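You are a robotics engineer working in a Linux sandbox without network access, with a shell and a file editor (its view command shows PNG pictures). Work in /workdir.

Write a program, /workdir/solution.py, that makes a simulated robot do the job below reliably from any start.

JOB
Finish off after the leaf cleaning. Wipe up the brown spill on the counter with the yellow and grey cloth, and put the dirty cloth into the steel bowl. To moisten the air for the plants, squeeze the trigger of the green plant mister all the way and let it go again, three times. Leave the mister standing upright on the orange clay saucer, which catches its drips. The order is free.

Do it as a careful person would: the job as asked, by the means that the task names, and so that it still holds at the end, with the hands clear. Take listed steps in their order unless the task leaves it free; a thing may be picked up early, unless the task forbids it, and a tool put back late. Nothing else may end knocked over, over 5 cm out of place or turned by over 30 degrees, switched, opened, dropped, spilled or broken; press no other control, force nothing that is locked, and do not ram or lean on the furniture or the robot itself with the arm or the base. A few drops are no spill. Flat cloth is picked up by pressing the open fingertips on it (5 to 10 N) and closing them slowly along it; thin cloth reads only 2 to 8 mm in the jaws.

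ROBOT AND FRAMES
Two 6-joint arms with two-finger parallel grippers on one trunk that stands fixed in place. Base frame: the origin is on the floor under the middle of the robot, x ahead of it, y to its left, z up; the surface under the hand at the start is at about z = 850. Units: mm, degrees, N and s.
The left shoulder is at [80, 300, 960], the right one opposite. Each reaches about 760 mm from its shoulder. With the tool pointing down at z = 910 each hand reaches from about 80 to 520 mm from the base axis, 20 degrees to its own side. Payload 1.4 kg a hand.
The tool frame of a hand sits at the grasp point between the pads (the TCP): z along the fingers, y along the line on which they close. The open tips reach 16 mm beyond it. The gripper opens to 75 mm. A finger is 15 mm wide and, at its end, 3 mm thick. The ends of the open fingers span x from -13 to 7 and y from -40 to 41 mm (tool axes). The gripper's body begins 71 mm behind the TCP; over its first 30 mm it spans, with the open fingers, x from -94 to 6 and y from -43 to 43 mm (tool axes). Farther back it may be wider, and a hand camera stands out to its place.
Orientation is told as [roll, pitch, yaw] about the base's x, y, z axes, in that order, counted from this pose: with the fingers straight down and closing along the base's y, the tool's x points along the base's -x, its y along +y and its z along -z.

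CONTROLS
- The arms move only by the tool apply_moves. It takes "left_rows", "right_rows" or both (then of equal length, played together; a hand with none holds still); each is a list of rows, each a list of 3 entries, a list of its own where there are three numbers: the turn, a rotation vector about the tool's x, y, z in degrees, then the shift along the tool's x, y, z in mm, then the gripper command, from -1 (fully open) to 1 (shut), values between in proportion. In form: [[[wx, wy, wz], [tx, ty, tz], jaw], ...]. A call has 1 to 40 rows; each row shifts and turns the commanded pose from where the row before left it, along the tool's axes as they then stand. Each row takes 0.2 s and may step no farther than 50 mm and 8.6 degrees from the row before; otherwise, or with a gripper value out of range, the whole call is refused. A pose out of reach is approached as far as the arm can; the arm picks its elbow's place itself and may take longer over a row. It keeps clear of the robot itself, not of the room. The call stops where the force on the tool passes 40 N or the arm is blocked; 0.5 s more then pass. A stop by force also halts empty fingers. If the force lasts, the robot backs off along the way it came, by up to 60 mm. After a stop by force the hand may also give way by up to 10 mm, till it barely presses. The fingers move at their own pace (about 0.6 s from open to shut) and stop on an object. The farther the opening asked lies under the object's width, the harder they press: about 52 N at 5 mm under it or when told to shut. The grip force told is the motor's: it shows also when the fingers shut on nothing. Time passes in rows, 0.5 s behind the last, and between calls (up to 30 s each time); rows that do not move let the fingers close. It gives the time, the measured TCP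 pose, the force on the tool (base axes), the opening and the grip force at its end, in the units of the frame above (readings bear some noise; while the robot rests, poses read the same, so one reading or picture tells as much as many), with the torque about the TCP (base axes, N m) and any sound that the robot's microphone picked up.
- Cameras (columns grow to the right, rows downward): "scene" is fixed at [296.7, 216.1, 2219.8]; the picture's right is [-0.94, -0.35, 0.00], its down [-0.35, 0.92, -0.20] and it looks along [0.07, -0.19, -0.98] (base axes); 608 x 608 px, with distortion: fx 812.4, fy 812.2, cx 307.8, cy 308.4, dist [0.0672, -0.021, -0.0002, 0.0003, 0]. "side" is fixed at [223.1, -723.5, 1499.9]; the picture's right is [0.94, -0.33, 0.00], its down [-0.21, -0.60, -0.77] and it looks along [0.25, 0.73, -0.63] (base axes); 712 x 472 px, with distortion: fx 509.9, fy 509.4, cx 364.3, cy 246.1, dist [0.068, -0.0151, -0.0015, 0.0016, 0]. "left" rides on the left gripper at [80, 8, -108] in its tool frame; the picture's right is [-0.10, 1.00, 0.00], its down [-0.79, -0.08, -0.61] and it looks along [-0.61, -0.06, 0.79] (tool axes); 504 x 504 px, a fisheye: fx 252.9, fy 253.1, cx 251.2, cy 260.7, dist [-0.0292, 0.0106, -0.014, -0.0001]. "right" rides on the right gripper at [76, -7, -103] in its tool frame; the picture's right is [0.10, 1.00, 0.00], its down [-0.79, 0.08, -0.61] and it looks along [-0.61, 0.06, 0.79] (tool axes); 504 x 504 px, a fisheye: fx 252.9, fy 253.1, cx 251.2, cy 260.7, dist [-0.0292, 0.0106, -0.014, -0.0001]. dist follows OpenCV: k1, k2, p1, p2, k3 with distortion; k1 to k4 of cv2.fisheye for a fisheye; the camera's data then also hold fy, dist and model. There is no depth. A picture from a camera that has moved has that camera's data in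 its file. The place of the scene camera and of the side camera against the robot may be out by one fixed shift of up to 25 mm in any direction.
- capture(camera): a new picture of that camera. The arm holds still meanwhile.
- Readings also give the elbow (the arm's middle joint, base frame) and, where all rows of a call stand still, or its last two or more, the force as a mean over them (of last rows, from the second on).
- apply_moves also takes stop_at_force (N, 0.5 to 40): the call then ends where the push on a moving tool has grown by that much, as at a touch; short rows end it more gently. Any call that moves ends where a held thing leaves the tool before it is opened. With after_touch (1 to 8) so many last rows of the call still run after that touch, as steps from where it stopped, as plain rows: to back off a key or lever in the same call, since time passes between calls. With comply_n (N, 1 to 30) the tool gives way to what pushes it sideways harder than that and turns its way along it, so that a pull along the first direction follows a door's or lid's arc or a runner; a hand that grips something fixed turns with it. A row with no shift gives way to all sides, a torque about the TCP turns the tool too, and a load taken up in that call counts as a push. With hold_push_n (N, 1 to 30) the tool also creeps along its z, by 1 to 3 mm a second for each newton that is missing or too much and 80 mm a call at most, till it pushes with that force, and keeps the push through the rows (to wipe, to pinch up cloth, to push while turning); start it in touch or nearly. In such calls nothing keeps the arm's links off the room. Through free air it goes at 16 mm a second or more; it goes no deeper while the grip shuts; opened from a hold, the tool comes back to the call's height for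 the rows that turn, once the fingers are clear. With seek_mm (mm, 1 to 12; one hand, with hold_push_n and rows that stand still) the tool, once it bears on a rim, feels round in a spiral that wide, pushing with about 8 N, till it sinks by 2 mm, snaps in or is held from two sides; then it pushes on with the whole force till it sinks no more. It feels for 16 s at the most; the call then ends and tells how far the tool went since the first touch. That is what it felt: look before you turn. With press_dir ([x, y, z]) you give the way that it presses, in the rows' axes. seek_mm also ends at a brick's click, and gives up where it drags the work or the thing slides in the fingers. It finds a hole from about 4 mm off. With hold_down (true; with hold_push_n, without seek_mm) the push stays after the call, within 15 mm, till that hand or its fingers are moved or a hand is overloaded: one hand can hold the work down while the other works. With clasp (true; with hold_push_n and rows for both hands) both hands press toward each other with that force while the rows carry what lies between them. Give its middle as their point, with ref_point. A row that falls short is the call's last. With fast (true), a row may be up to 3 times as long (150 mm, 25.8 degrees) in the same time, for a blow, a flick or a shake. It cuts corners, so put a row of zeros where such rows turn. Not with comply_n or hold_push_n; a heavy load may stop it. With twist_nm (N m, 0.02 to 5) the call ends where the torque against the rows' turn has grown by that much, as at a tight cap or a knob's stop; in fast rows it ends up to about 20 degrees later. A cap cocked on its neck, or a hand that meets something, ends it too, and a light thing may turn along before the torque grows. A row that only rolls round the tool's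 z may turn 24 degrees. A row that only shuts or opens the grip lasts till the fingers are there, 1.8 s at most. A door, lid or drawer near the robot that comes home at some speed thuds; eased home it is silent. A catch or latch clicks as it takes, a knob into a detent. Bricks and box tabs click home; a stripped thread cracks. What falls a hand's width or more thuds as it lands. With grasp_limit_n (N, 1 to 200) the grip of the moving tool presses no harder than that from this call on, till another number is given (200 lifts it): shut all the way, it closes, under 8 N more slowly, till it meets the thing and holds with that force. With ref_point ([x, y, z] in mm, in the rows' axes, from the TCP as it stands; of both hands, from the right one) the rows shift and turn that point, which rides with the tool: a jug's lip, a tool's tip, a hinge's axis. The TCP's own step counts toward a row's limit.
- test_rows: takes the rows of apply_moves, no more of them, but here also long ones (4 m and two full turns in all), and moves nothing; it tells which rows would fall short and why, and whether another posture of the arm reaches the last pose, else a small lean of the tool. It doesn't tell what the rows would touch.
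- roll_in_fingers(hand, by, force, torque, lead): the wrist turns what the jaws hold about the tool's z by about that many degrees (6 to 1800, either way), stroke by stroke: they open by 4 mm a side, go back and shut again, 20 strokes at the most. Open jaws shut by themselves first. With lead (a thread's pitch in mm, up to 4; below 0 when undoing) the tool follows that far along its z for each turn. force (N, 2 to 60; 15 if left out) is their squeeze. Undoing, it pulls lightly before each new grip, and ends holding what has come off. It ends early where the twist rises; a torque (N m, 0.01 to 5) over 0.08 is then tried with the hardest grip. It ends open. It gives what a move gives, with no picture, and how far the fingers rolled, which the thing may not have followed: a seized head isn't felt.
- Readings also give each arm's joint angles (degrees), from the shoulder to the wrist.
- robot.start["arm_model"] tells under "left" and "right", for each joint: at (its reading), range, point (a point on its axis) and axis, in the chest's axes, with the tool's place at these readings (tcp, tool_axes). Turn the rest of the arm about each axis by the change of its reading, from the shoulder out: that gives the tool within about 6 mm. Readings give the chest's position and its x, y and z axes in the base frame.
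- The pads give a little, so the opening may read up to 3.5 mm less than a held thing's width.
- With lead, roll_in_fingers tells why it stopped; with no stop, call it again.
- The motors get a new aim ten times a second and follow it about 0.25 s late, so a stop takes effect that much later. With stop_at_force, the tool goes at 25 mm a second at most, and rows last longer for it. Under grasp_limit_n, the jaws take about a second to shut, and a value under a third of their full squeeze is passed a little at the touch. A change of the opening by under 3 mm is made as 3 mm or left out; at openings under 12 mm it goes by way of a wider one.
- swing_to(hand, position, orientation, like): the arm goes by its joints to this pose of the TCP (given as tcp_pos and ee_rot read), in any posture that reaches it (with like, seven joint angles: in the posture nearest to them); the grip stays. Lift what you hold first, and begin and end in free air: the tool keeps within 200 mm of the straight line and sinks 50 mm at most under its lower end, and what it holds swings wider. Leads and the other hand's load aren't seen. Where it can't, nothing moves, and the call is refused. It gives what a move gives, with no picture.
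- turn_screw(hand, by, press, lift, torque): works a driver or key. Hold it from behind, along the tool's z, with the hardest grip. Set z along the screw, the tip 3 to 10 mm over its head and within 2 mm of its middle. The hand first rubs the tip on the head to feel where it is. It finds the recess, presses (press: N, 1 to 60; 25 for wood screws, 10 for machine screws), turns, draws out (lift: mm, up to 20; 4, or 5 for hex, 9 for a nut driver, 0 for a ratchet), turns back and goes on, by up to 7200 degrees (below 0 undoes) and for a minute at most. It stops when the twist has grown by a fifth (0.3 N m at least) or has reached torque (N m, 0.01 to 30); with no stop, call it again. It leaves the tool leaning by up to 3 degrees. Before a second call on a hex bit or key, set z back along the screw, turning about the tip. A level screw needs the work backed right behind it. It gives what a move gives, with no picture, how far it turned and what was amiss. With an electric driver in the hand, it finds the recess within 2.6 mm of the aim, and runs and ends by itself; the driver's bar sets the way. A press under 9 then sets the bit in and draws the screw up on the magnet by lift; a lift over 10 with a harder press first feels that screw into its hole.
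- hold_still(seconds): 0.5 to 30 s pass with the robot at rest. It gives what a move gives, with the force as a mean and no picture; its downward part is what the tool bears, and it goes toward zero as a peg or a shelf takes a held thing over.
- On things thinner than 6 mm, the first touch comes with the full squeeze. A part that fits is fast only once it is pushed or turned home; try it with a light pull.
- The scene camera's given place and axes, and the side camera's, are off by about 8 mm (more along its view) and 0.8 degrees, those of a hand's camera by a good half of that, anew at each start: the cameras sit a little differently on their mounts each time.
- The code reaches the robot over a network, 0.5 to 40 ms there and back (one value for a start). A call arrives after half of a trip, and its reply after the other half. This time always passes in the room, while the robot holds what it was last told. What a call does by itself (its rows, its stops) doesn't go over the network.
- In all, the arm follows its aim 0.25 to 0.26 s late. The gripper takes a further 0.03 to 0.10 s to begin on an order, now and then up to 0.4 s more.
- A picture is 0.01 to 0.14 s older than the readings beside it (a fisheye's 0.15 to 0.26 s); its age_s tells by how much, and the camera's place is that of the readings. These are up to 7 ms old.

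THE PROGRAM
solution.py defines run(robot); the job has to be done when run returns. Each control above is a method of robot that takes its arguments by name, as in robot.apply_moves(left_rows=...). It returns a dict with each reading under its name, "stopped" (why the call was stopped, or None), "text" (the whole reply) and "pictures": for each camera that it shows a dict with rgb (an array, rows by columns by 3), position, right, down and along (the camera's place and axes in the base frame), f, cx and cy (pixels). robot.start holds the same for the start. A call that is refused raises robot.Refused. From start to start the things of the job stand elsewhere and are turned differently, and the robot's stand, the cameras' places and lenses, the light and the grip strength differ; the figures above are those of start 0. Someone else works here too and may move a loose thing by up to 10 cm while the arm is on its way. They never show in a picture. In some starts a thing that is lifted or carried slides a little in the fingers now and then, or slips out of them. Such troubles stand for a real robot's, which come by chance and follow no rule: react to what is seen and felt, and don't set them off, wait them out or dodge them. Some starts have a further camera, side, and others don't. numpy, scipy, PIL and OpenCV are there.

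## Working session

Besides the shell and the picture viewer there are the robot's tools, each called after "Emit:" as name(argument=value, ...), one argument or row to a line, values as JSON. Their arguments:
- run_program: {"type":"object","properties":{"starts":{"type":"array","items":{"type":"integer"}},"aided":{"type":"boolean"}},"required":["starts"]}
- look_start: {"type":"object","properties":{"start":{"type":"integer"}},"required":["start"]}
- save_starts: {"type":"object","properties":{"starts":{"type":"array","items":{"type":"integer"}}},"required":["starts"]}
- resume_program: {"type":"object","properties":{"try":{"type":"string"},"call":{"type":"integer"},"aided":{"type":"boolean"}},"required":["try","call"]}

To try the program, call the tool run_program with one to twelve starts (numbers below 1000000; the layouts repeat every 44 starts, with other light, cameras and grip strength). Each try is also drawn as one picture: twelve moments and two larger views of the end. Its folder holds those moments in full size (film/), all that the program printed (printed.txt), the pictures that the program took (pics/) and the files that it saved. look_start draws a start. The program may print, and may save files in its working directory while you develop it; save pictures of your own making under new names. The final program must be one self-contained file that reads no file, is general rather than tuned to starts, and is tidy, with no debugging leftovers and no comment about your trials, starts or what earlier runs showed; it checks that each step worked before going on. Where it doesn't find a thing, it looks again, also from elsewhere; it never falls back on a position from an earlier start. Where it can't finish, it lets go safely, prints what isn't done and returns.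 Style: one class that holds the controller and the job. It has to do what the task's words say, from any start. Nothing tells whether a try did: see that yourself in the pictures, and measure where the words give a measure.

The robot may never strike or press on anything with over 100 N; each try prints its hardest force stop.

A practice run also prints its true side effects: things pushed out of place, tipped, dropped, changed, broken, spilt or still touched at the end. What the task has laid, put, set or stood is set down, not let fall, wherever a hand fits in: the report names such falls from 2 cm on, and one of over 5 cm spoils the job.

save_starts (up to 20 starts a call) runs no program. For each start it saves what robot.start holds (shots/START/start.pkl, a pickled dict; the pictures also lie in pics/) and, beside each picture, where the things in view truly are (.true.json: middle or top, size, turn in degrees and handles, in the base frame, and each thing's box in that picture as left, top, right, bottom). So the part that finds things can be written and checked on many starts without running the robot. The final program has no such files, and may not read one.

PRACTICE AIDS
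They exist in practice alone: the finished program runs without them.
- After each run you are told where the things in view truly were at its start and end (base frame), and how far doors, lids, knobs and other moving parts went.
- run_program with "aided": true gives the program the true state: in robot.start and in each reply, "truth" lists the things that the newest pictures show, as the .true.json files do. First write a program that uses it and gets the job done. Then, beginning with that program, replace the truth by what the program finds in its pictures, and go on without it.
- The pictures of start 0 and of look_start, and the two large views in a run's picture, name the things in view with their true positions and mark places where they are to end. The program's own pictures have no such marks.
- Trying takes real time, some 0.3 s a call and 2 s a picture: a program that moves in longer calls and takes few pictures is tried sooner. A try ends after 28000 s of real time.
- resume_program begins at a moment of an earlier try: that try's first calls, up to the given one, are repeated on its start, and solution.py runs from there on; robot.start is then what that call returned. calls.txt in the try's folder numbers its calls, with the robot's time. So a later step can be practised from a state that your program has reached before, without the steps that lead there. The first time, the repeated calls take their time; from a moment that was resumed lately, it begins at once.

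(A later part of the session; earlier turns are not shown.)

```bash
cd /workdir && cat src/60_mister.py
```

```text
    # --------------------------------------------------------------- the mister

    def search_mister(self, pic, green):
        """Roughly where a hand's camera shows the mister, some way from its last known place."""
        body, label, _ = self.mister_parts()
        evidence = np.clip(green / np.percentile(pic['rgb'][..., 1], 80) / 0.06 - 1.3, -1, 1).astype(np.float32)
        foot, axes = self.mister
        ahead = self.unit((foot - pic['position']) * LEVEL)
        ways = np.array([np.cross(UP, ahead), UP])
        for reach, depths in ((70, (-40, -20, 0, 20, 40)), (12, (-10, 0, 10))):
            foot = max((self.match_model(pic, [(None, label), (evidence, body)], (foot + depth * ahead, axes), ways, reach)
                        for depth in depths), key=lambda match: match[0])[2][0]
        return foot

    def sight_mister(self, hand):
        """The mister's pose as the hand's camera shows it near its last known place, or None."""
        pic = self.look(hand)
        green = self.greenness(pic['rgb'])
        body, label, head = self.mister_parts()
        position, axes = self.pose(hand)
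        hidden = [part @ axes.T + position for part in sum(self.finger_parts(self.readings[hand + '_opening']), [])]
        middle = np.array([0, 0, 150.0])
        layers = [(green, [part - middle for part in body]), (None, [part - middle for part in label + head])]
        foot, stand = self.mister
        upright = self.turn(np.degrees(np.cross(stand[:, 2], UP))) @ stand
        guesses = [self.mister, (foot, upright), *((foot + 12 * way, stand) for way in np.vstack([axes.T, -axes.T]))]
        if np.linalg.norm(self.collar(self.mister) - position) > 80:
            guesses.insert(0, (self.search_mister(pic, green), stand))
        fits = []
        for foot, stand in guesses:
            fits.append(self.fit_model(pic, layers, (foot + stand @ middle, stand),
                                       [15, 15, 15, 5, 5, 3], [16, 10, 6, 3, 2], hidden))
            if fits[-1][1] > 0.85:
                break
        (origin, axes), share, strength = max(fits, key=lambda fit: fit[1])
        self.dbg = (pic, share, strength, (origin - axes @ middle, axes), hidden)
        return (origin - axes @ middle, axes) if share > 0.6 and axes[2, 2] > 0.92 else None

    def grip_on(self, mister, yaw, place, back=0.0):
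        """Tool pose for a grip from the side at this yaw against the mister, or that far before it."""
        foot, axes = mister
        forward, height, rise = place
        tool = axes @ self.attitude(0, -90 - rise, yaw)
        return foot + axes @ ([forward, 0, height] - self.turn(yaw * UP) @ [back, 0, 0]) - tool @ EDGE_POINT, tool

    def grip_room(self, hand, mister, yaw, place, back=STAND_OFF):
        return self.ease(hand, [self.grip_on(mister, yaw, place, each) for each in (back, 0)], with_mister=False)

    def choose_grip(self, hand, mister, place):
        """The merit and the yaw against the mister of this hand's best grip."""
        return max((self.grip_room(hand, mister, side + skew, place) - 0.7 * abs(skew), side + skew)
                   for side in (-90, 90) for skew in (-12, -6, 0, 6, 12))

    @staticmethod
    def collar(mister):
        return mister[0] + 160 * mister[1][:, 2]

    def straighten(self, hand, seen):
        """Learn the hand's slant from the mister, which it sees standing upright; returns that as it would see it now."""
        position, axes = self.pose(hand)
        ways = np.array([self.joints(hand, (position, axes))[1][1], axes[:, 2]]) * LEVEL
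        self.slant[hand] += np.linalg.solve(ways @ ways.T + 0.03 * np.eye(2), ways @ np.degrees(np.cross(UP, seen[1][:, 2])))
        spin = self.pose(hand)[1] @ axes.T
        note('   slant', self.slant[hand])
        return position + spin @ (seen[0] - position), spin @ seen[1]

    def adopt(self, hand, seen):
        """Set the hand's frame by the mister, which it sees where it is known to stand."""
        shift = self.collar(self.mister) - self.collar(seen)
        self.shift_frame(hand, shift)
        self.mister = seen[0] + shift, seen[1]

    def approach_mister(self, hand, yaw, place, opening, daring):
        """Bring the fingers to just before the mister; tells whether it was found there, with the room foreseen.

        daring: by how many mm more than usual the room may turn out less.
        """
        self.opening[hand] = FULL_OPENING
        least_room = min(self.grip_room(hand, self.mister, yaw, place) - 6, 14) - daring
        way = self.clear_way(hand, self.grip_on(self.mister, yaw, place, STAND_OFF))
        if way is None:
            raise Unfinished(f'the {hand} hand has no clear way to the mister')
        if not self.follow(hand, way):
            return False
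        seen = self.sight_mister(hand)
        if seen is None or np.linalg.norm(self.collar(seen) - self.collar(self.mister)) > 70:
            return False
        self.adopt(hand, self.straighten(hand, seen))
        self.opening[hand] = opening
        for back in (62, 32):
            if self.grip_room(hand, self.mister, yaw, place, back) < least_room:
                return False
            self.settle(hand, self.grip_on(self.mister, yaw, place, back), within=2.5, tries=3, step=20)
            seen = self.sight_mister(hand)
            if seen is None or np.linalg.norm(self.collar(seen) - self.collar(self.mister)) > 18:
                return False
            self.adopt(hand, self.straighten(hand, seen))
        return not self.things_moved()

    def enclose_mister(self, hand, yaw, place):
        """Set the fingers on both sides of the collar, their sloping upper edge at the height of the trigger's knee."""
        for attempt in range(6):
            position = self.pose(hand)[0]
            goal = self.grip_on(self.mister, yaw, place)
            sink, aside, deeper = (position - goal[0]) @ goal[1]
            if abs(aside) < 3.5 and abs(sink) < 5 and abs(deeper) < 6 and abs(EDGE_SLOPE * deeper - sink) < 2.2 + 0.3 * attempt:
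                return True
            if deeper < -15:
                self.settle(hand, self.grip_on(self.mister, yaw, place, 12), within=2, tries=3, step=10)
            self.settle(hand, goal, within=1.5, tries=2, step=8)
            seen = self.sight_mister(hand)
            if seen is None or np.linalg.norm(self.collar(seen) - self.collar(self.mister)) > 8:
                return False
            self.adopt(hand, seen)
        return False

    def withdraw(self, hand):
        """Draw the fingers back from the mister and raise them, as far from it as the things behind the hand allow."""
        pose = position, axes = self.pose(hand)
        ahead = self.unit(axes[:, 2] * LEVEL)
        lead = (self.collar(self.mister) - position) @ ahead - 40 * abs(self.mister[1][:, 0] @ ahead)
        ways = [(gap, self.way_out(hand, pose, lead + 14 - gap, tilt))
                for gap, tilt in itertools.product((38, 30, 22, 14, 8), (90, 110))]
        gap, way = max(ways, key=lambda way: min(way[0], 10 + self.ease(hand, way[1], with_mister=False)))
        note('   way out', gap, round(lead), round(self.tilt_of(way[-1][1])), self.room(hand, self.trace([pose, *way]), False)[::3].round())
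        self.move(hand, *way, self.reachable(hand, (way[-1][0] + 55 * UP, way[-1][1]), EASY_SLACK), step=15)

    def way_out(self, hand, pose, lead, tilt=110):
        """Poses that lead back and up from the mister's collar, which is by lead farther ahead than in a grip."""
        position, axes = pose
        ahead = self.unit(axes[:, 2] * LEVEL)
        raised = self.turn(min(0, self.tilt_of(axes) - tilt) * axes[:, 1]) @ axes
        return [self.reachable(hand, (position - max(0, back - lead) * ahead + rise * UP, tool), EASY_SLACK)
                for back, rise, tool in ((12, 0, axes), (42, 22, axes), (50, 100, raised))]

    def squeeze(self, hand):
        """Pull the trigger and let it go; tells whether it went all the way."""
        position, axes = self.command[hand]
        # The hand follows the trigger, so that the bottle stays where it stands.
        commands = [(position - 7 * share * self.mister[1][:, 0], axes) for share in np.linspace(0, 1, 5)]
        openings = np.linspace(FULL_OPENING, 30, 5)
        shut, back = [1, 2, 3, 4, 4, 4, 4, 4], [3, 2, 1, 0, 0, 0, 0]
        reply = self.play(hand, [commands[i] for i in shut], openings[shut])
        note('   squeezed', reply[hand + '_opening'], reply[hand + '_gripper_force'])
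        self.play(hand, [commands[i] for i in back], openings[back])
        return 'click' in reply['text'] or (44 < reply[hand + '_opening'] < 53 and reply[hand + '_gripper_force'] > 15)

    def await_mister(self, hand):
        """Look till the mister no longer rocks; tells whether it was seen standing."""
        for _ in range(5):
            seen = self.sight_mister(hand)
            if seen is None:
                return False
            if seen[1][:, 2] @ self.mister[1][:, 2] > np.cos(np.radians(2.5)):
                self.mister = seen
                return True
            self.robot.hold_still(seconds=2)
        return False

    def mist(self):
        for attempt in range(8):
            if self.squeezes == SQUEEZES:
                return
            self.survey('mister')
            (merit, yaw), hand = max(((self.choose_grip(each, self.mister, TRIGGER_GRIP), each) for each in (LEFT, RIGHT)),
                                     key=lambda choice: choice[0][0] + 15 * (choice[1] == LEFT))
            if merit < -20:
                raise Unfinished('the trigger is out of reach')
            self.park(self.other(hand))
            if not self.approach_mister(hand, yaw, TRIGGER_GRIP, FULL_OPENING, 5 * attempt):
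                self.back_away(hand)
                continue
            while self.squeezes < SQUEEZES and self.enclose_mister(hand, yaw, TRIGGER_GRIP) and self.squeeze(hand):
                self.squeezes += 1
                if not self.await_mister(hand):
                    break
            self.withdraw(hand)
        if self.squeezes < SQUEEZES:
            raise Unfinished(f'the trigger was squeezed only {self.squeezes} times')

    def back_away(self, hand):
        if np.linalg.norm(self.pose(hand)[0] - self.collar(self.mister)) < 90:
            self.withdraw(hand)

    def held_at(self, hold, foot, yaw, lean=0):
        """Tool pose that has the held mister with its foot there; hold is its pose in the tool frame."""
        tool = self.attitude(0, -90, yaw)
        tipped = self.turn(-lean * tool[:, 1])
        tool = tipped @ self.turn(np.degrees(np.cross(tool @ hold[1][:, 2], UP))) @ tool
        return foot + 160 * tipped[:, 2] + 33 * np.sin(np.radians(lean)) * UP - tool @ self.collar(hold), tool

    def planned_hold(self, yaw, place):
        position, axes = self.grip_on((np.zeros(3), np.eye(3)), yaw, place)
        return -position @ axes, axes.T

    def stance_pose(self, hand, hold, spot, stance, height=0.0):
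        """Tool pose with the mister on or over a spot; a stance is a yaw, how far short of the spot, and a lean."""
        yaw, short, lean = stance
        return self.held_at(hold, spot - short * self.unit((spot - self.base[hand]) * LEVEL) + height * UP, yaw, lean)

    def over_spot(self, hand, hold, spot, stance):
        pose = self.stance_pose(hand, hold, spot, stance, COUNTER + self.carry_height - spot[2])
        return self.reachable(hand, pose, EASY_SLACK)

    def stance_merit(self, hand, hold, spot, stance):
        over, down = self.over_spot(hand, hold, spot, stance), self.stance_pose(hand, hold, spot, stance)
        way_out = self.way_out(hand, down, 160 * np.sin(np.radians(stance[2])))
        room = self.ease(hand, [over, down, *way_out], with_mister=False, enough=27)
        return room - 0.4 * stance[1] - 0.7 * stance[2] - 0.03 * abs(stance[0])

    def stances(self, hand, hold, spot):
        """Merits and stances with which the held mister can be stood on a spot and let go, best first."""
        choices = [max((self.stance_merit(hand, hold, spot, (yaw, *stretch)), (yaw, *stretch))
                       for yaw in yaws for stretch in STRETCHES)
                   for yaws in self.bearing(hand, spot) + np.arange(-70, 71, 10).reshape(5, 3)]
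        return [choice for choice in sorted(choices, reverse=True) if choice[0] >= max(choices)[0] - 12]

    def adjusted_stance(self, hand, spot, stance):
        """This stance, or another at its yaw that serves much better."""
        return max(((stance[0], *stretch) for stretch in STRETCHES),
                   key=lambda each: self.stance_merit(hand, self.hold, spot, each) + 5 * (each == stance))

    def carry_way(self, hand, hold, spot, stances):
        """The stance and the poses of the best way to over this spot, no higher than the bowl makes it."""
        start = self.pose(hand)
        first = np.r_[(start[0] + start[1] @ self.collar(hold))[:2], 0, self.yaw_of(start[1]), 0]
        scale = np.array([20, 20, 20, 10, 5])

        def poses(values, end):
            return [*(self.held_at(hold, [x, y, COUNTER + height], yaw, lean)
                      for x, y, height, yaw, lean in values.reshape(3, 5) * scale), end]

        def cost(values, end):
            positions, axes = self.trace([start, *poses(values, end)])
            bottle = positions + axes @ (hold[0] + 100 * hold[1][:, 2])
            room = np.minimum(self.from_post(bottle, self.bowl, BOWL_RADIUS, 200) - BOTTLE_RADIUS,
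                              self.room(hand, (positions, axes), with_mister=False, dip=LOADED_DIP))
            _, _, heights, yaws, leans = (values.reshape(3, 5) * scale).T
            turning = (np.diff(np.r_[first[3], yaws]) ** 2).sum()
            return self.way_cost(positions, room, 0.01) + 0.012 * heights.sum() + 0.04 * leans.sum() + 0.001 * turning

        lowest = self.carry_height + LOADED_DIP / 2
        bounds = np.array([(300, 900), (-500, 300), (lowest, 130), (-90, 90), (0, 14)]) / scale[:, None]
        ways = []
        for (merit, stance), height in itertools.product(stances[:3], (lowest, 115)):
            end = self.over_spot(hand, hold, spot, stance)
            guess = first + np.outer([0.1, 0.5, 0.9], np.r_[spot[:2], 0, stance[0], stance[2]] - first)
            guess[:, 2] = height
            best = optimize.minimize(cost, (guess / scale).ravel(), (end,), 'L-BFGS-B', bounds=np.tile(bounds, (3, 1)),
                                     options={'maxiter': 15, 'eps': 0.02})
            ways.append((merit - best.fun, stance, poses(best.x, end)))
        return max(ways, key=lambda way: way[0])[1:]

    def gripping(self, hand):
        return 17 < self.readings[hand + '_opening'] < 34

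    def follow_hold(self, hand):
        if self.hold is not None:
            position, axes = self.pose(hand)
            self.mister = position + axes @ self.hold[0], axes @ self.hold[1]

    def check_hold(self, hand):
        """Look how the mister sits in the fingers now; tells whether it was seen."""
        self.follow_hold(hand)
        seen = self.sight_mister(hand)
        if seen is not None:
            position, axes = self.pose(hand)
            self.mister, self.hold = seen, (axes.T @ (seen[0] - position), axes.T @ seen[1])
        return seen is not None

    def bear(self, hand, weight, pose, step=12):
        self.load[hand] = weight
        return self.move(hand, pose, step=step)

    def grip_mister(self, hand):
        """Shut the fingers on the collar; tells whether the mister is held."""
        self.set_opening(hand, 0, rows=5, rest=3)
        if not (self.gripping(hand) and self.check_hold(hand)):
            return False
        self.mister = self.straighten(hand, self.mister)
        return True

    def hoist(self, hand):
        """See to it that the arm bears the held mister well over the counter; tells whether it does."""
        for _ in range(5):
            position, axes = self.pose(hand)
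            height = (position + axes @ self.hold[0])[2] - COUNTER
            if not self.gripping(hand) or (self.load[hand] and height > CARRY_HEIGHT / 2):
                return self.gripping(hand)
            # One steady move: an arm that trails this far counts as blocked if it pauses before the load comes free.
            goal = position + max(self.carry_height + 5 - height, 15) * UP, axes
            if self.bear(hand, MISTER_WEIGHT, goal, step=9):
                note('   hoisted', self.pose(hand)[0] - goal[0], 'lag', round(self.lag(hand)))
                self.learn_trim(hand, goal)
        return False

    def stand_mister(self, hand, goal):
        """Lower the mister till something bears it; tells whether that was at the height it should be."""
        self.settle(hand, (goal[0] + 8 * UP, goal[1]), within=3, tries=2, step=14)
        self.trim[hand][:] = 0
        self.bear(hand, 0.0, goal, step=7)
        note('   too high by', self.pose(hand)[0] - goal[0])
        return self.pose(hand)[0][2] < goal[0][2] + 13

    def let_go_mister(self, hand):
        """Open the fingers, shift them till the mister neither leans nor hangs on them, and draw them back."""
        self.trim[hand][:] = 0
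        self.bear(hand, 0.0, self.pose(hand), step=8)
        self.follow_hold(hand)
        self.hold = None
        self.set_opening(hand, self.readings[hand + '_opening'] - 5)
        self.set_opening(hand, COLLAR_OPENING, rows=4, rest=2)
        for _ in range(8):
            self.mister = self.sight_mister(hand) or self.mister
            self.place_from_above(hand)
            position, axes = self.pose(hand)
            sink, aside, deeper = EDGE_POINT - (self.mister[0] + 167 * self.mister[1][:, 2] - position) @ axes
            too_high = EDGE_SLOPE * deeper - sink
            if deeper < -25 or (too_high < 4.5 and abs(aside) < 4.5):
                break
            place = position - aside * axes[:, 1] - max(0, too_high) * UP
            poses = [(place, self.turn(dip * axes[:, 1]) @ axes) for dip in (0, 4, 8, 12)]
            self.settle(hand, max(poses, key=lambda pose: self.ease(hand, [pose], with_mister=False, enough=15)),
                        within=2.5, tries=2, step=8)
        self.withdraw(hand)

    def spoilt_hold(self, hand, first_hold, spot):
        """Whether the mister has slid in the fingers so far that a new grip serves much better at this spot."""
        if np.linalg.norm(self.collar(self.hold) - self.collar(first_hold)) < 7:
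            return False
        merit, first_merit = (self.stances(hand, hold, spot)[0][0] for hold in (self.hold, first_hold))
        return merit < min(first_merit - 10, 0)

    def carry_mister(self, hand, first_hold, staging=None):
        """Carry the held mister to the saucer, or to a staging spot and its stance, and stand it there."""
        stance = None
        for _ in range(12):
            if not self.hoist(hand):
                break
            self.check_hold(hand)
            self.place_from_above(hand)
            spot = self.saucer + SAUCER_FLOOR * UP
            if staging is None and first_hold is not None and self.spoilt_hold(hand, first_hold, spot):
                staging, stance = self.staging_place(hand, self.hold, hand), None
            spot = spot if staging is None else staging[0]
            if stance is None or np.linalg.norm((self.mister[0] - spot)[:2]) > 50:
                stances = self.stances(hand, self.hold, spot) if staging is None else [(30, staging[1])]
                note('   stances', [(round(m), np.round(s)) for m, s in stances])
                stance, way = self.carry_way(hand, self.hold, spot, stances)
                self.follow(hand, way, step=20)
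                continue
            if staging is None:
                stance = self.adjusted_stance(hand, spot, stance)
            over = self.over_spot(hand, self.hold, spot, stance)
            distance = np.linalg.norm((over[0] - self.pose(hand)[0])[:2])
            note('   over', np.round(stance), round(self.stance_merit(hand, self.hold, spot, stance)), self.pose(hand)[0] - over[0], round(distance), 'lag', round(self.lag(hand)))
            if distance > (6 if self.lag(hand) < LONGEST_LAG else 10):
                self.settle(hand, over, within=3, tries=3, step=20)
            elif self.stand_mister(hand, self.stance_pose(hand, self.hold, spot, stance)):
                return
        if self.gripping(hand):
            self.stand_aside(hand)

    def stand_aside(self, hand):
        """Stand the held mister on the counter where it is, or beside the saucer toward the middle of the counter."""
        position, axes = self.pose(hand)
        foot, yaw = (position + axes @ self.collar(self.hold)) * LEVEL + COUNTER * UP, self.yaw_of(axes)
        if np.linalg.norm(foot - self.saucer) < SAUCER_RADIUS + 50:
            feet = [self.saucer + self.turn(angle * UP) @ [SAUCER_RADIUS + 50, 0, 0] for angle in range(60, 181, 20)]
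            foot = max(feet, key=lambda spot: min(self.ease(hand, [self.held_at(self.hold, spot, yaw)], with_mister=False),
                                                  np.linalg.norm(spot - self.bowl) - BOWL_RADIUS - 40))
            self.bear(hand, MISTER_WEIGHT, self.held_at(self.hold, foot + self.carry_height * UP, yaw))
        self.stand_mister(hand, self.held_at(self.hold, foot, yaw))

    def place_from_above(self, hand):
        """Look from above for the saucer and the bowl, and set the hand's frame by the mister's head over it."""
        pic = self.look('scene')
        self.refresh(pic, 'saucer', 'bowl')
        _, share, pose = self.match_mister(pic, self.mister, 18, head_only=True)
        note('   head', '%.2f' % share, pose[0] - self.mister[0])
        if share > 0.5:
            self.shift_frame(hand, pose[0] - self.mister[0])
            self.mister = pose

    def staging_place(self, hand, hold, taker):
        """A spot and a stance where this hand can stand the mister so that the taker gets a good grip on it."""
        choices = []
        for x, y, yaw in itertools.product(range(590, 750, 30), range(-120, 130, 30), range(-30, 31, 15)):
            foot = np.array([x, y, COUNTER])
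            gaps = [np.linalg.norm(foot - self.saucer) - SAUCER_RADIUS, np.linalg.norm(foot - self.bowl) - BOWL_RADIUS]
            if self.cloth is not None:
                gaps.append(np.linalg.norm(self.cloth - foot[:2], axis=1).min() - 25)
            if self.spill is not None:
                gaps.append(np.linalg.norm(PLAN[self.spill] - foot[:2], axis=1).min())
            pose = self.held_at(hold, foot, yaw)
            merit = min(min(gaps) - 40, 2 * self.joints(hand, self.as_read(hand, pose))[2])
            if merit > 10:
                merit = min(merit, self.ease(hand, [pose, *self.way_out(hand, pose, 0)], with_mister=False),
                            *(self.choose_grip(taker, (foot, pose[1] @ hold[1]), place)[0] for place in COLLAR_GRIPS))
                way = np.linalg.norm((foot - self.mister[0])[:2])
                choices.append((merit - 0.02 * way - 0.05 * abs(yaw), foot, (yaw, 0, 0)))
        if not choices:
            raise Unfinished('there is no place to hand the mister over')
        return max(choices, key=lambda choice: choice[0])[1:]

    def on_saucer(self):
        return np.linalg.norm((self.mister[0] - self.saucer)[:2]) < 27

    def leaving_merit(self, hand, yaw, place):
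        """How well the mister can be left on the saucer from this grip."""
        return self.stances(hand, self.planned_hold(yaw, place), self.saucer + SAUCER_FLOOR * UP)[0][0]

    def plan_placing(self, daring):
        """The next grip on the collar: its hand, yaw and place, and its staging if the other hand is to go on from there."""
        plans = []
        for hand, place in itertools.product(HANDS, COLLAR_GRIPS):
            taking, yaw = self.choose_grip(hand, self.mister, place)
            helping, helper_yaw = self.choose_grip(self.other(hand), self.mister, COLLAR_GRIPS[0])
            leaving = self.leaving_merit(hand, yaw, place)
            note('   plan', hand, np.round([taking, helping, leaving]))
            plans += [(leaving + min(taking, 25), False, hand, yaw, place),
                      (leaving + min(helping, 25) - 3 - daring, True, self.other(hand), helper_yaw, COLLAR_GRIPS[0])]
        merit, staged, hand, yaw, place = max(plans)
        if merit < -70:
            raise Unfinished('the mister or the saucer is out of reach')
        return hand, yaw, place, self.staging_place(hand, self.planned_hold(yaw, place), self.other(hand)) if staged else None

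    def place_mister(self):
        for attempt in range(10):
            self.survey('mister', 'saucer')
            if self.on_saucer():
                return
            self.refresh(self.look('scene'), 'cloth')
            hand, yaw, place, staging = self.plan_placing(4 * attempt)
            self.park(self.other(hand))
            if not self.approach_mister(hand, yaw, place, COLLAR_OPENING, 4 * attempt):
                self.back_away(hand)
                continue
            if staging is None:
                place = max(COLLAR_GRIPS, key=lambda each: self.leaving_merit(hand, yaw, each)
                            + min(self.grip_room(hand, self.mister, yaw, each, 32), 25))
                note('   place', place)
            if self.enclose_mister(hand, yaw, place) and self.grip_mister(hand):
                self.carry_mister(hand, self.planned_hold(yaw, place) if attempt < 5 else None, staging)
            self.let_go_mister(hand)
            self.park(hand)
        raise Unfinished('the mister is not on the saucer')
```

```bash
cd /workdir && cat src/70_cloth.py src/80_job.py src/90_run.py; cat dev/e.py dev/dbg.py; cat dev/sm.py
```

```text
    # ---------------------------------------------------------------- the cloth

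    def cloth_middle(self):
        return np.r_[self.cloth.mean(0), COUNTER]

    def choose_pinch(self, hand, middle, tilts=(10, 20, 30, 35), near=None):
        """Merit, tilt and yaw of the best pinch there: closing along the cloth's length, and at a yaw near that one."""
        short = np.linalg.eigh(np.cov(self.cloth.T))[1][:, 0]
        across = np.degrees(np.arctan2(short[1], short[0]))
        choices = []
        for tilt, yaw in itertools.product(tilts, self.bearing(hand, middle) + np.arange(-90, 91, 10)):
            way = [self.tool_pose(middle + height * UP, tilt, yaw) for height in (CLOTH_HOVER, CLOTH_TOUCH)]
            skew = abs((yaw - across + 90) % 180 - 90)
            cost = 0.1 * skew + 0.1 * tilt + (0 if near is None else 0.1 * abs(yaw - near))
            choices.append((self.ease(hand, way) - cost, tilt, yaw))
        return max(choices)

    def plan_pinch(self, hand, **wishes):
        """Merit, tilt, yaw and place of the best pinch, which is as near to the cloth's middle as the arm allows."""
        middle = self.cloth_middle()
        plans = [(*self.choose_pinch(hand, middle, **wishes), middle)]
        if plans[0][0] < 15:
            for reach, angle in itertools.product((25, 50), range(0, 360, 45)):
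                place = middle + self.turn(angle * UP) @ [reach, 0, 0]
                if (np.linalg.norm(self.cloth - place[:2], axis=1) < 20).sum() * PLAN_STEP ** 2 > 1100:
                    merit, tilt, yaw = self.choose_pinch(hand, place, **wishes)
                    plans.append((merit - 0.15 * reach, tilt, yaw, place))
        return max(plans, key=lambda plan: plan[0])

    def press(self, hand, force, pose):
        """Press down at a pose with this force, or with as much of it as the arm can without seeming blocked."""
        shifts = self.jacobian(hand, pose)[:3]
        give = np.linalg.norm(shifts @ (SOFTNESS * shifts[2]))
        self.bear(hand, -min(force, 0.85 * LONGEST_LAG / give), pose, step=7)

    def pinch_cloth(self, hand, **wishes):
        """Press the open fingertips on the cloth and shut them; returns the pose there, or None."""
        self.opening[hand] = FULL_OPENING
        for _ in range(5):
            merit, tilt, yaw, planned = self.plan_pinch(hand, **wishes)
            way = self.clear_way(hand, self.tool_pose(planned + CLOTH_HOVER * UP, tilt, yaw))
            if merit < -5 or way is None:
                return None
            if not self.follow(hand, way):
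                continue
            seen = self.find_cloth(self.look(hand), near=planned)
            if seen is None:
                return None
            self.cloth = seen
            merit, tilt, yaw, place = self.plan_pinch(hand, tilts=(tilt,), near=yaw)
            position, axes = self.tool_pose(place + CLOTH_TOUCH * UP, tilt, yaw)
            note('   cloth by hand', place - planned, len(self.cloth), merit, tilt, yaw)
            if (np.linalg.norm(place - planned) < 35
                    and self.ease(hand, [self.pose(hand), (position + 25 * UP, axes)]) > min(merit, 20) - 8):
                break
        else:
            return None
        self.settle(hand, (position + 25 * UP, axes), within=4, tries=2, step=20)
        self.press(hand, PINCH_FORCE / 2, (position, axes))
        position[2] = self.pose(hand)[0][2]
        for _ in range(3):
            self.press(hand, PINCH_FORCE, (position, axes))
            note('   pressed', self.pose(hand)[0] - position, position, self.load[hand], self.lag(hand))
            if self.set_opening(hand, 0, rows=12, rest=2):
                break
            self.opening[hand] = self.readings[hand + '_opening']
        note('   pinched', self.readings[hand + '_opening'], self.pose(hand)[0] - position)
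        if self.holding_cloth(hand):
            return position, axes
        self.let_go_cloth(hand)
        return None

    def holding_cloth(self, hand):
        return self.readings[hand + '_opening'] > 1.2

    def let_go_cloth(self, hand, rise=CLOTH_HOVER):
        self.trim[hand][:] = 0
        position, axes = self.pose(hand)
        self.bear(hand, 0.0, (position, axes))
        self.set_opening(hand, 50, rows=4, rest=1)
        self.move(hand, (np.r_[position[:2], max(position[2], COUNTER + rise)], axes), step=20)

    def plan_wipe(self, hand):
        """Tilt, yaw and the far ends of three strokes that take the cloth over the whole spill."""
        points = np.c_[PLAN[self.spill], np.full(self.spill.sum(), COUNTER + CLOTH_TOUCH)]
        middle = (points.min(0) + points.max(0)) / 2
        plans = []
        for tilt, yaw in itertools.product((25, 35), range(-120, -29, 10) if hand == LEFT else range(30, 121, 10)):
            ahead, aside = self.turn(yaw * UP).T[:2]
            far = ((points - middle) @ ahead).max()
            ends, lacking = [], 0
            for lane in (0, -25, 25):
                for short in range(0, 121, 10):
                    end = middle + lane * aside + (far - short) * ahead
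                    if self.ease(hand, [self.tool_pose(end, tilt, yaw)]) >= 22:
                        break
                ends.append(end)
                lacking += short / 3
            start = middle - 130 * ahead
            merit = self.ease(hand, [self.tool_pose(start, tilt, yaw)]) - 0.5 * lacking - 0.5 * abs(abs(yaw) - 90)
            plans.append((merit, tilt, yaw, start, ends))
        return max(plans, key=lambda plan: plan[0])

    def drag(self, hand, height, tilt, yaw, *places):
        """Slide the pinched cloth through these places; tells whether it is still held."""
        self.move(hand, *(self.tool_pose([*place[:2], height], tilt, yaw) for place in places), step=20)
        return self.holding_cloth(hand)

    def spill_left(self, pic):
        """How many square mm of the spill's place look brown, and how many are hidden."""
        brown = self.brownness(pic)
        place = ndimage.binary_dilation(self.spill, iterations=4)
        around = ndimage.binary_dilation(self.spill, iterations=16) & ~place & np.isfinite(brown)
        level = np.median(brown[around]) if around.any() else 0.0
        seen = ndimage.binary_erosion(np.isfinite(brown), iterations=2)
        return ((brown > level + 0.035) & seen & place).sum() * PLAN_STEP ** 2, (self.spill & ~seen).sum() * PLAN_STEP ** 2

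    def hand_over_place(self, hand, tilt, yaw):
        """Where this hand can leave the cloth so that the other one reaches it, about as far in as it lay."""
        def merit(place):
            beyond = place + 20 * self.unit((place - self.base[self.other(hand)]) * LEVEL)
            reach = min(self.ease(hand, [self.tool_pose(place + CLOTH_TOUCH * UP, tilt, yaw)]),
                        self.choose_pinch(self.other(hand), beyond, tilts=(20, 35))[0])
            return reach + 0.1 * min(np.linalg.norm(place - self.bowl), 280) - abs(place - middle) @ [0.1, 0.03, 0]

        middle = np.array([np.clip(self.cloth_middle()[0], 420, 520), 0, COUNTER])
        return max((middle + [x, y, 0] for x in (-60, -30, 0) for y in range(-90, 121, 30)), key=merit)

    def wipe_strokes(self, hand, pinch):
        """Slide the pinched cloth over the spill, lane by lane; tells whether the spill is gone."""
        height, yaw = pinch[0][2], self.yaw_of(pinch[1])
        self.press(hand, WIPE_FORCE, pinch)
        for _ in range(3):
            for lane in range(3):
                self.refresh(self.look('scene'), 'bowl')
                _, tilt, yaw, start, ends = self.plan_wipe(hand)
                if not self.drag(hand, height, tilt, yaw, start, ends[lane], start):
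                    return False
            if not self.drag(hand, height, tilt, yaw, start - self.turn(yaw * UP) @ [50, 0, 0]):
                return False
            if self.spill_gone():
                self.drag(hand, height, tilt, yaw, self.hand_over_place(hand, tilt, yaw))
                return True
        return False

    def spill_gone(self):
        brown, hidden = self.spill_left(self.look('scene'))
        return brown < 40 and hidden < 0.25 * self.spill.sum() * PLAN_STEP ** 2

    def wipe(self):
        if self.spill is None:
            self.survey('spill')
        for _ in range(5):
            self.survey('cloth', 'bowl')
            _, tilt, yaw, _, _ = self.plan_wipe(LEFT)
            pinch = self.pinch_cloth(LEFT, tilts=(tilt,), near=yaw)
            wiped = pinch is not None and self.wipe_strokes(LEFT, pinch)
            if pinch is not None:
                self.let_go_cloth(LEFT)
            self.park(LEFT)
            if wiped:
                return
        raise Unfinished('the spill is not wiped up')

    def bowl_way(self, hand):
        """The best way down into the bowl: its merit and its poses."""
        ways = []
        bearing = self.bearing(hand, self.bowl)
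        for tilt, shift, low in itertools.product((0, 8, 16, 24, 32), range(-20, 41, 10), (45, 55, 65, 80)):
            place = self.bowl + self.turn(bearing * UP) @ [shift, 0, 0]
            way = [self.tool_pose(self.bowl + CLOTH_CLEAR * UP, 70, bearing), self.tool_pose(place + 200 * UP, 42, bearing),
                   self.tool_pose(place + 130 * UP, max(tilt, 15), bearing), self.tool_pose(place + low * UP, tilt, bearing)]
            ways.append((self.ease(hand, way[-1:], enough=32) - 0.3 * low - 0.05 * abs(shift), way))
        ways = sorted(ways, key=lambda way: -way[0])[:12]
        return max(((merit + self.ease(hand, way, enough=25), way) for merit, way in ways), key=lambda way: way[0])

    def cloth_in_bowl(self):
        """Whether the cloth shows through the bowl's mouth and nowhere else."""
        eye = np.array(self.robot.start['pictures']['scene']['position'])
        at_rim = self.cloth + (eye[:2] - self.cloth) * (BOWL_HEIGHT - 10) / (eye[2] - COUNTER - 10)
        return np.mean(np.linalg.norm(at_rim - self.bowl[:2], axis=1) < BOWL_RADIUS) > 0.98

    def carry_cloth(self, hand, pinch):
        """Lift the pinched cloth, lower it into the bowl and let it go there."""
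        position, axes = pinch
        self.bear(hand, CLOTH_WEIGHT, (position + 40 * UP, axes))
        if not self.holding_cloth(hand):
            return self.let_go_cloth(hand)
        raised = [max(position[0], self.bowl[0] - 20), position[1], COUNTER + CLOTH_CLEAR]
        self.move(hand, self.tool_pose(raised, 75, self.yaw_of(axes)), step=25)
        for _ in range(3):
            self.refresh(self.look('scene'), 'bowl')
            way = self.bowl_way(hand)[1]
            if not self.holding_cloth(hand) or np.linalg.norm(way[0][0] - self.pose(hand)[0]) < 20:
                break
            self.move(hand, way[0], step=25)
        if not self.holding_cloth(hand):
            return self.set_opening(hand, FULL_OPENING)
        self.move(hand, *way[1:], step=20)
        self.let_go_cloth(hand, rise=0)
        self.move(hand, *way[2:0:-1], step=25)

    def pass_cloth(self):
        """Slide the cloth with the left hand to where the right one reaches it."""
        pinch = self.pinch_cloth(LEFT)
        if pinch is not None:
            tilt, yaw = self.tilt_of(pinch[1]), self.yaw_of(pinch[1])
            self.press(LEFT, WIPE_FORCE, pinch)
            self.drag(LEFT, pinch[0][2], tilt, yaw, self.hand_over_place(LEFT, tilt, yaw))
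            self.let_go_cloth(LEFT)
        self.park(LEFT)

    def stow_cloth(self):
        for _ in range(6):
            self.survey('cloth', 'bowl')
            if self.cloth_in_bowl():
                return
            pinch = self.pinch_cloth(RIGHT) if self.plan_pinch(RIGHT)[0] >= 3 else None
            if pinch is not None:
                self.carry_cloth(RIGHT, pinch)
            self.park(RIGHT)
            if pinch is None:
                self.pass_cloth()
        raise Unfinished('the cloth is not in the bowl')

    # ------------------------------------------------------------------ the job

    def free_hands(self):
        """Put down whatever is held, and take the hands away."""
        for hand in HANDS:
            if self.hold is not None and self.gripping(hand):
                self.stand_aside(hand)
                self.let_go_mister(hand)
            self.load[hand] = 0.0
            self.set_opening(hand, FULL_OPENING, rows=4)
            self.park(hand)

    def attempt(self, step):
        """Do one step, beginning anew where it fails; returns what kept it from being done, or None."""
        for _ in range(2):
            try:
                return step()
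            except (Unfinished, self.robot.Refused) as trouble:
                reason = str(trouble)
            try:
                self.free_hands()
            except (Unfinished, self.robot.Refused):
                pass
        return reason

    def finish(self):
        for hand in HANDS:
            self.take_in(hand, self.robot.start)
        self.refresh(self.look('scene'), 'spill', 'cloth', 'mister', 'leaves')
        steps = [('misting', self.mist), ('mister on the saucer', self.place_mister),
                 ('wiping', self.wipe), ('cloth in the bowl', self.stow_cloth)]
        # The mister's steps come up again at the end, in case they failed or no longer hold.
        troubles = {name: self.attempt(step) for name, step in steps + steps[:2]}
        for name, trouble in troubles.items():
            if trouble:
                print(f'Not done: {name} ({trouble})')


def run(robot):
    LeafCareFinish(robot).finish()

def run(robot):
    import time
    S=Spy(robot); J=LeafCareFinish(S); t=time.process_time()
    trace(J,S,'sight_mister approach_mister enclose_mister squeeze grip_mister hoist carry_way let_go_mister on_saucer staging_place pinch_cloth plan_wipe spill_left bowl_way hand_over_place cloth_in_bowl attempt'.split())
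    try: J.finish()
    finally:
        S.save()
        print('calls',S.n,'t',J.readings['time_s'],'cpu %.0f'%(time.process_time()-t),'clicks',sum('click' in r.get('text','') for _,_,r in S.log),'stops',[(i+1,r['stopped'][:30]) for i,(_,_,r) in enumerate(S.log) if r.get('stopped')][:4],'reach',[i+1 for i,(_,_,r) in enumerate(S.log) if 'out of reach' in r.get('text','')][:6],'heard',[(i+1,l[7:30]) for i,(_,_,r) in enumerate(S.log) for l in r.get('text','').split('\n') if l.startswith('heard') and 'click' not in l])

import pickle
np.set_printoptions(precision=1,suppress=True,linewidth=200)
LOG=[]
def note(*a): LOG.append(' '.join(str(x) for x in a))
class Spy:
    def __init__(s,robot):
        s.r=robot; s.start=robot.start; s.Refused=robot.Refused; s.T={}; s.n=0; s.k=0; s.tr(robot.start); s.log=[]
    def tr(s,r):
        for t in r.get('truth',[]): s.T[t['name']]=t
    def __getattr__(s,k):
        f=getattr(s.r,k)
        def g(**kw):
            r=f(**kw); s.n+=1; s.tr(r); s.log.append((k,kw,r))
            extra=[l[:100] for l in r.get('text','').split('\n') if l.startswith(('heard','stopped')) or 'out of reach' in l]
            if extra or r.get('stopped'): note('   #%d'%s.n,r.get('stopped'),extra)
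            return r
        return g
    def mis(s):
        m=s.T['plant mister']; return 'true %s yaw %s tilt %s trig %s'%(m['centre'],m['yaw'],m['tilt'],s.T['trigger of the mister']['now'])
    def save(s):
        pickle.dump([(k,kw,{a:b for a,b in r.items() if a!='pictures'}|{'pictures':{c:{a:b for a,b in p.items() if a!='rgb'} for c,p in r.get('pictures',{}).items()}}) for k,kw,r in s.log],open('log.pkl','wb')); open('notes.txt','w').write('\n'.join(LOG)+'\n')
def draw(J,name):
    pic,share,strength,(o,A),hidden=J.dbg; G,Lb,W=J.mister_parts(); S=2
    im=cv2.resize(pic['rgb'][:,:,::-1],None,fx=S,fy=S,interpolation=cv2.INTER_CUBIC)
    for parts,oth,O,B,col in ((G+Lb+W,[(p-o)@A for p in hidden],o,A,(0,0,255)),(hidden[:4],[],np.zeros(3),np.eye(3),(255,255,0))):
        pts,_=J.silhouette((pic['position']-O)@B,parts,oth,2.5)
        for u in J.project(pic,pts@B.T+O): cv2.circle(im,tuple(((u+.5)*S*8-4).astype(int)),6,col,-1,cv2.LINE_AA,3)
    cv2.imwrite('fit_%s.png'%name,im[:800,250:750])
def trace(J,S,names):
    def fmt(v):
        if isinstance(v,tuple) and len(v)==2 and getattr(v[1],'shape',0)==(3,3): return '%s/%s'%(v[0],J.turn_vector(v[1]))
        if isinstance(v,(tuple,list)): return '('+' '.join(fmt(x) for x in v[:4])+')'
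        if isinstance(v,(float,np.floating)): return '%.1f'%v
        if isinstance(v,dict): return '.'
        if isinstance(v,np.ndarray) and v.size>9: return 'arr'
        return str(v)
    for n in names:
        def wrap(n,f):
            def g(*a,**k):
                r=f(*a,**k)
                if n=='sight_mister':
                    S.k+=1; draw(J,'%02d'%S.k); P,R=J.pose(a[0]); o,A=J.dbg[3]
                    note('#%d'%S.n,'fit',S.k,a[0][0],'%.2f'%J.dbg[1],'foot',o,'rot',J.turn_vector(A@J.turn(-90*UP)),'edge',A.T@(P+R@EDGE_POINT-o),'op',J.readings[a[0]+'_opening'],S.mis() if S.T else '')
                else: note('#%d'%S.n,n,*[fmt(x) for x in a if isinstance(x,str)],'->',fmt(r))
                return r
            return g
        setattr(J,n,wrap(n,getattr(J,n)))
import pickle,sys,glob,re,os,numpy as np
# sm.py RUN : events of each start (things nudged, mister tilts, stops)
for d in sorted(glob.glob('/workdir/runs/%s*'%sys.argv[1])):
    if not os.path.exists(d+'/log.pkl'): print(d,'no log'); continue
    L=pickle.load(open(d+'/log.pkl','rb')); N=open(d+'/notes.txt').read().split('\n')
    marks=[(int(l.split()[0][1:]),l.split()[1]) for l in N if re.match(r'#\d+ (?!fit)',l)]
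    nxt=lambda i:next((n for k,n in marks if k>=i),'')
    print(os.path.basename(d),'calls',len(L),'approaches',sum(n=='approach_mister' for _,n in marks),'lifts',sum(n in('lift_mister','grip_mister') for _,n in marks),'pinches',sum(n=='pinch_cloth' for _,n in marks))
    last={}
    for i,(k,kw,r) in enumerate(L,1):
        if r.get('stopped'): print('   #%d'%i,nxt(i),r['stopped'][:150])
        for l in r.get('text','').split('\n'):
            if (l.startswith('heard') and 'click' not in l) or 'out of reach' in l: print('   #%d'%i,nxt(i),l[:120])
        for t in r.get('truth',[]):
            n=t['name']
            if n in('steel mixing bowl','plant saucer'):
                c=np.r_[t['centre'],t['yaw']]
                if n in last and (np.linalg.norm((c-last[n])[:3])>2.5 or abs((c[3]-last[n][3]+180)%360-180)>2.5): print('   #%d'%i,nxt(i),n[-6:],last[n],'->',c,t['tilt'])
                last[n]=c
            if n=='plant mister' and t['tilt']>15 and last.get(n)!=t['tilt']: print('   #%d'%i,nxt(i),'mister tilt',t['tilt'],t['centre']); last[n]=t['tilt']
```

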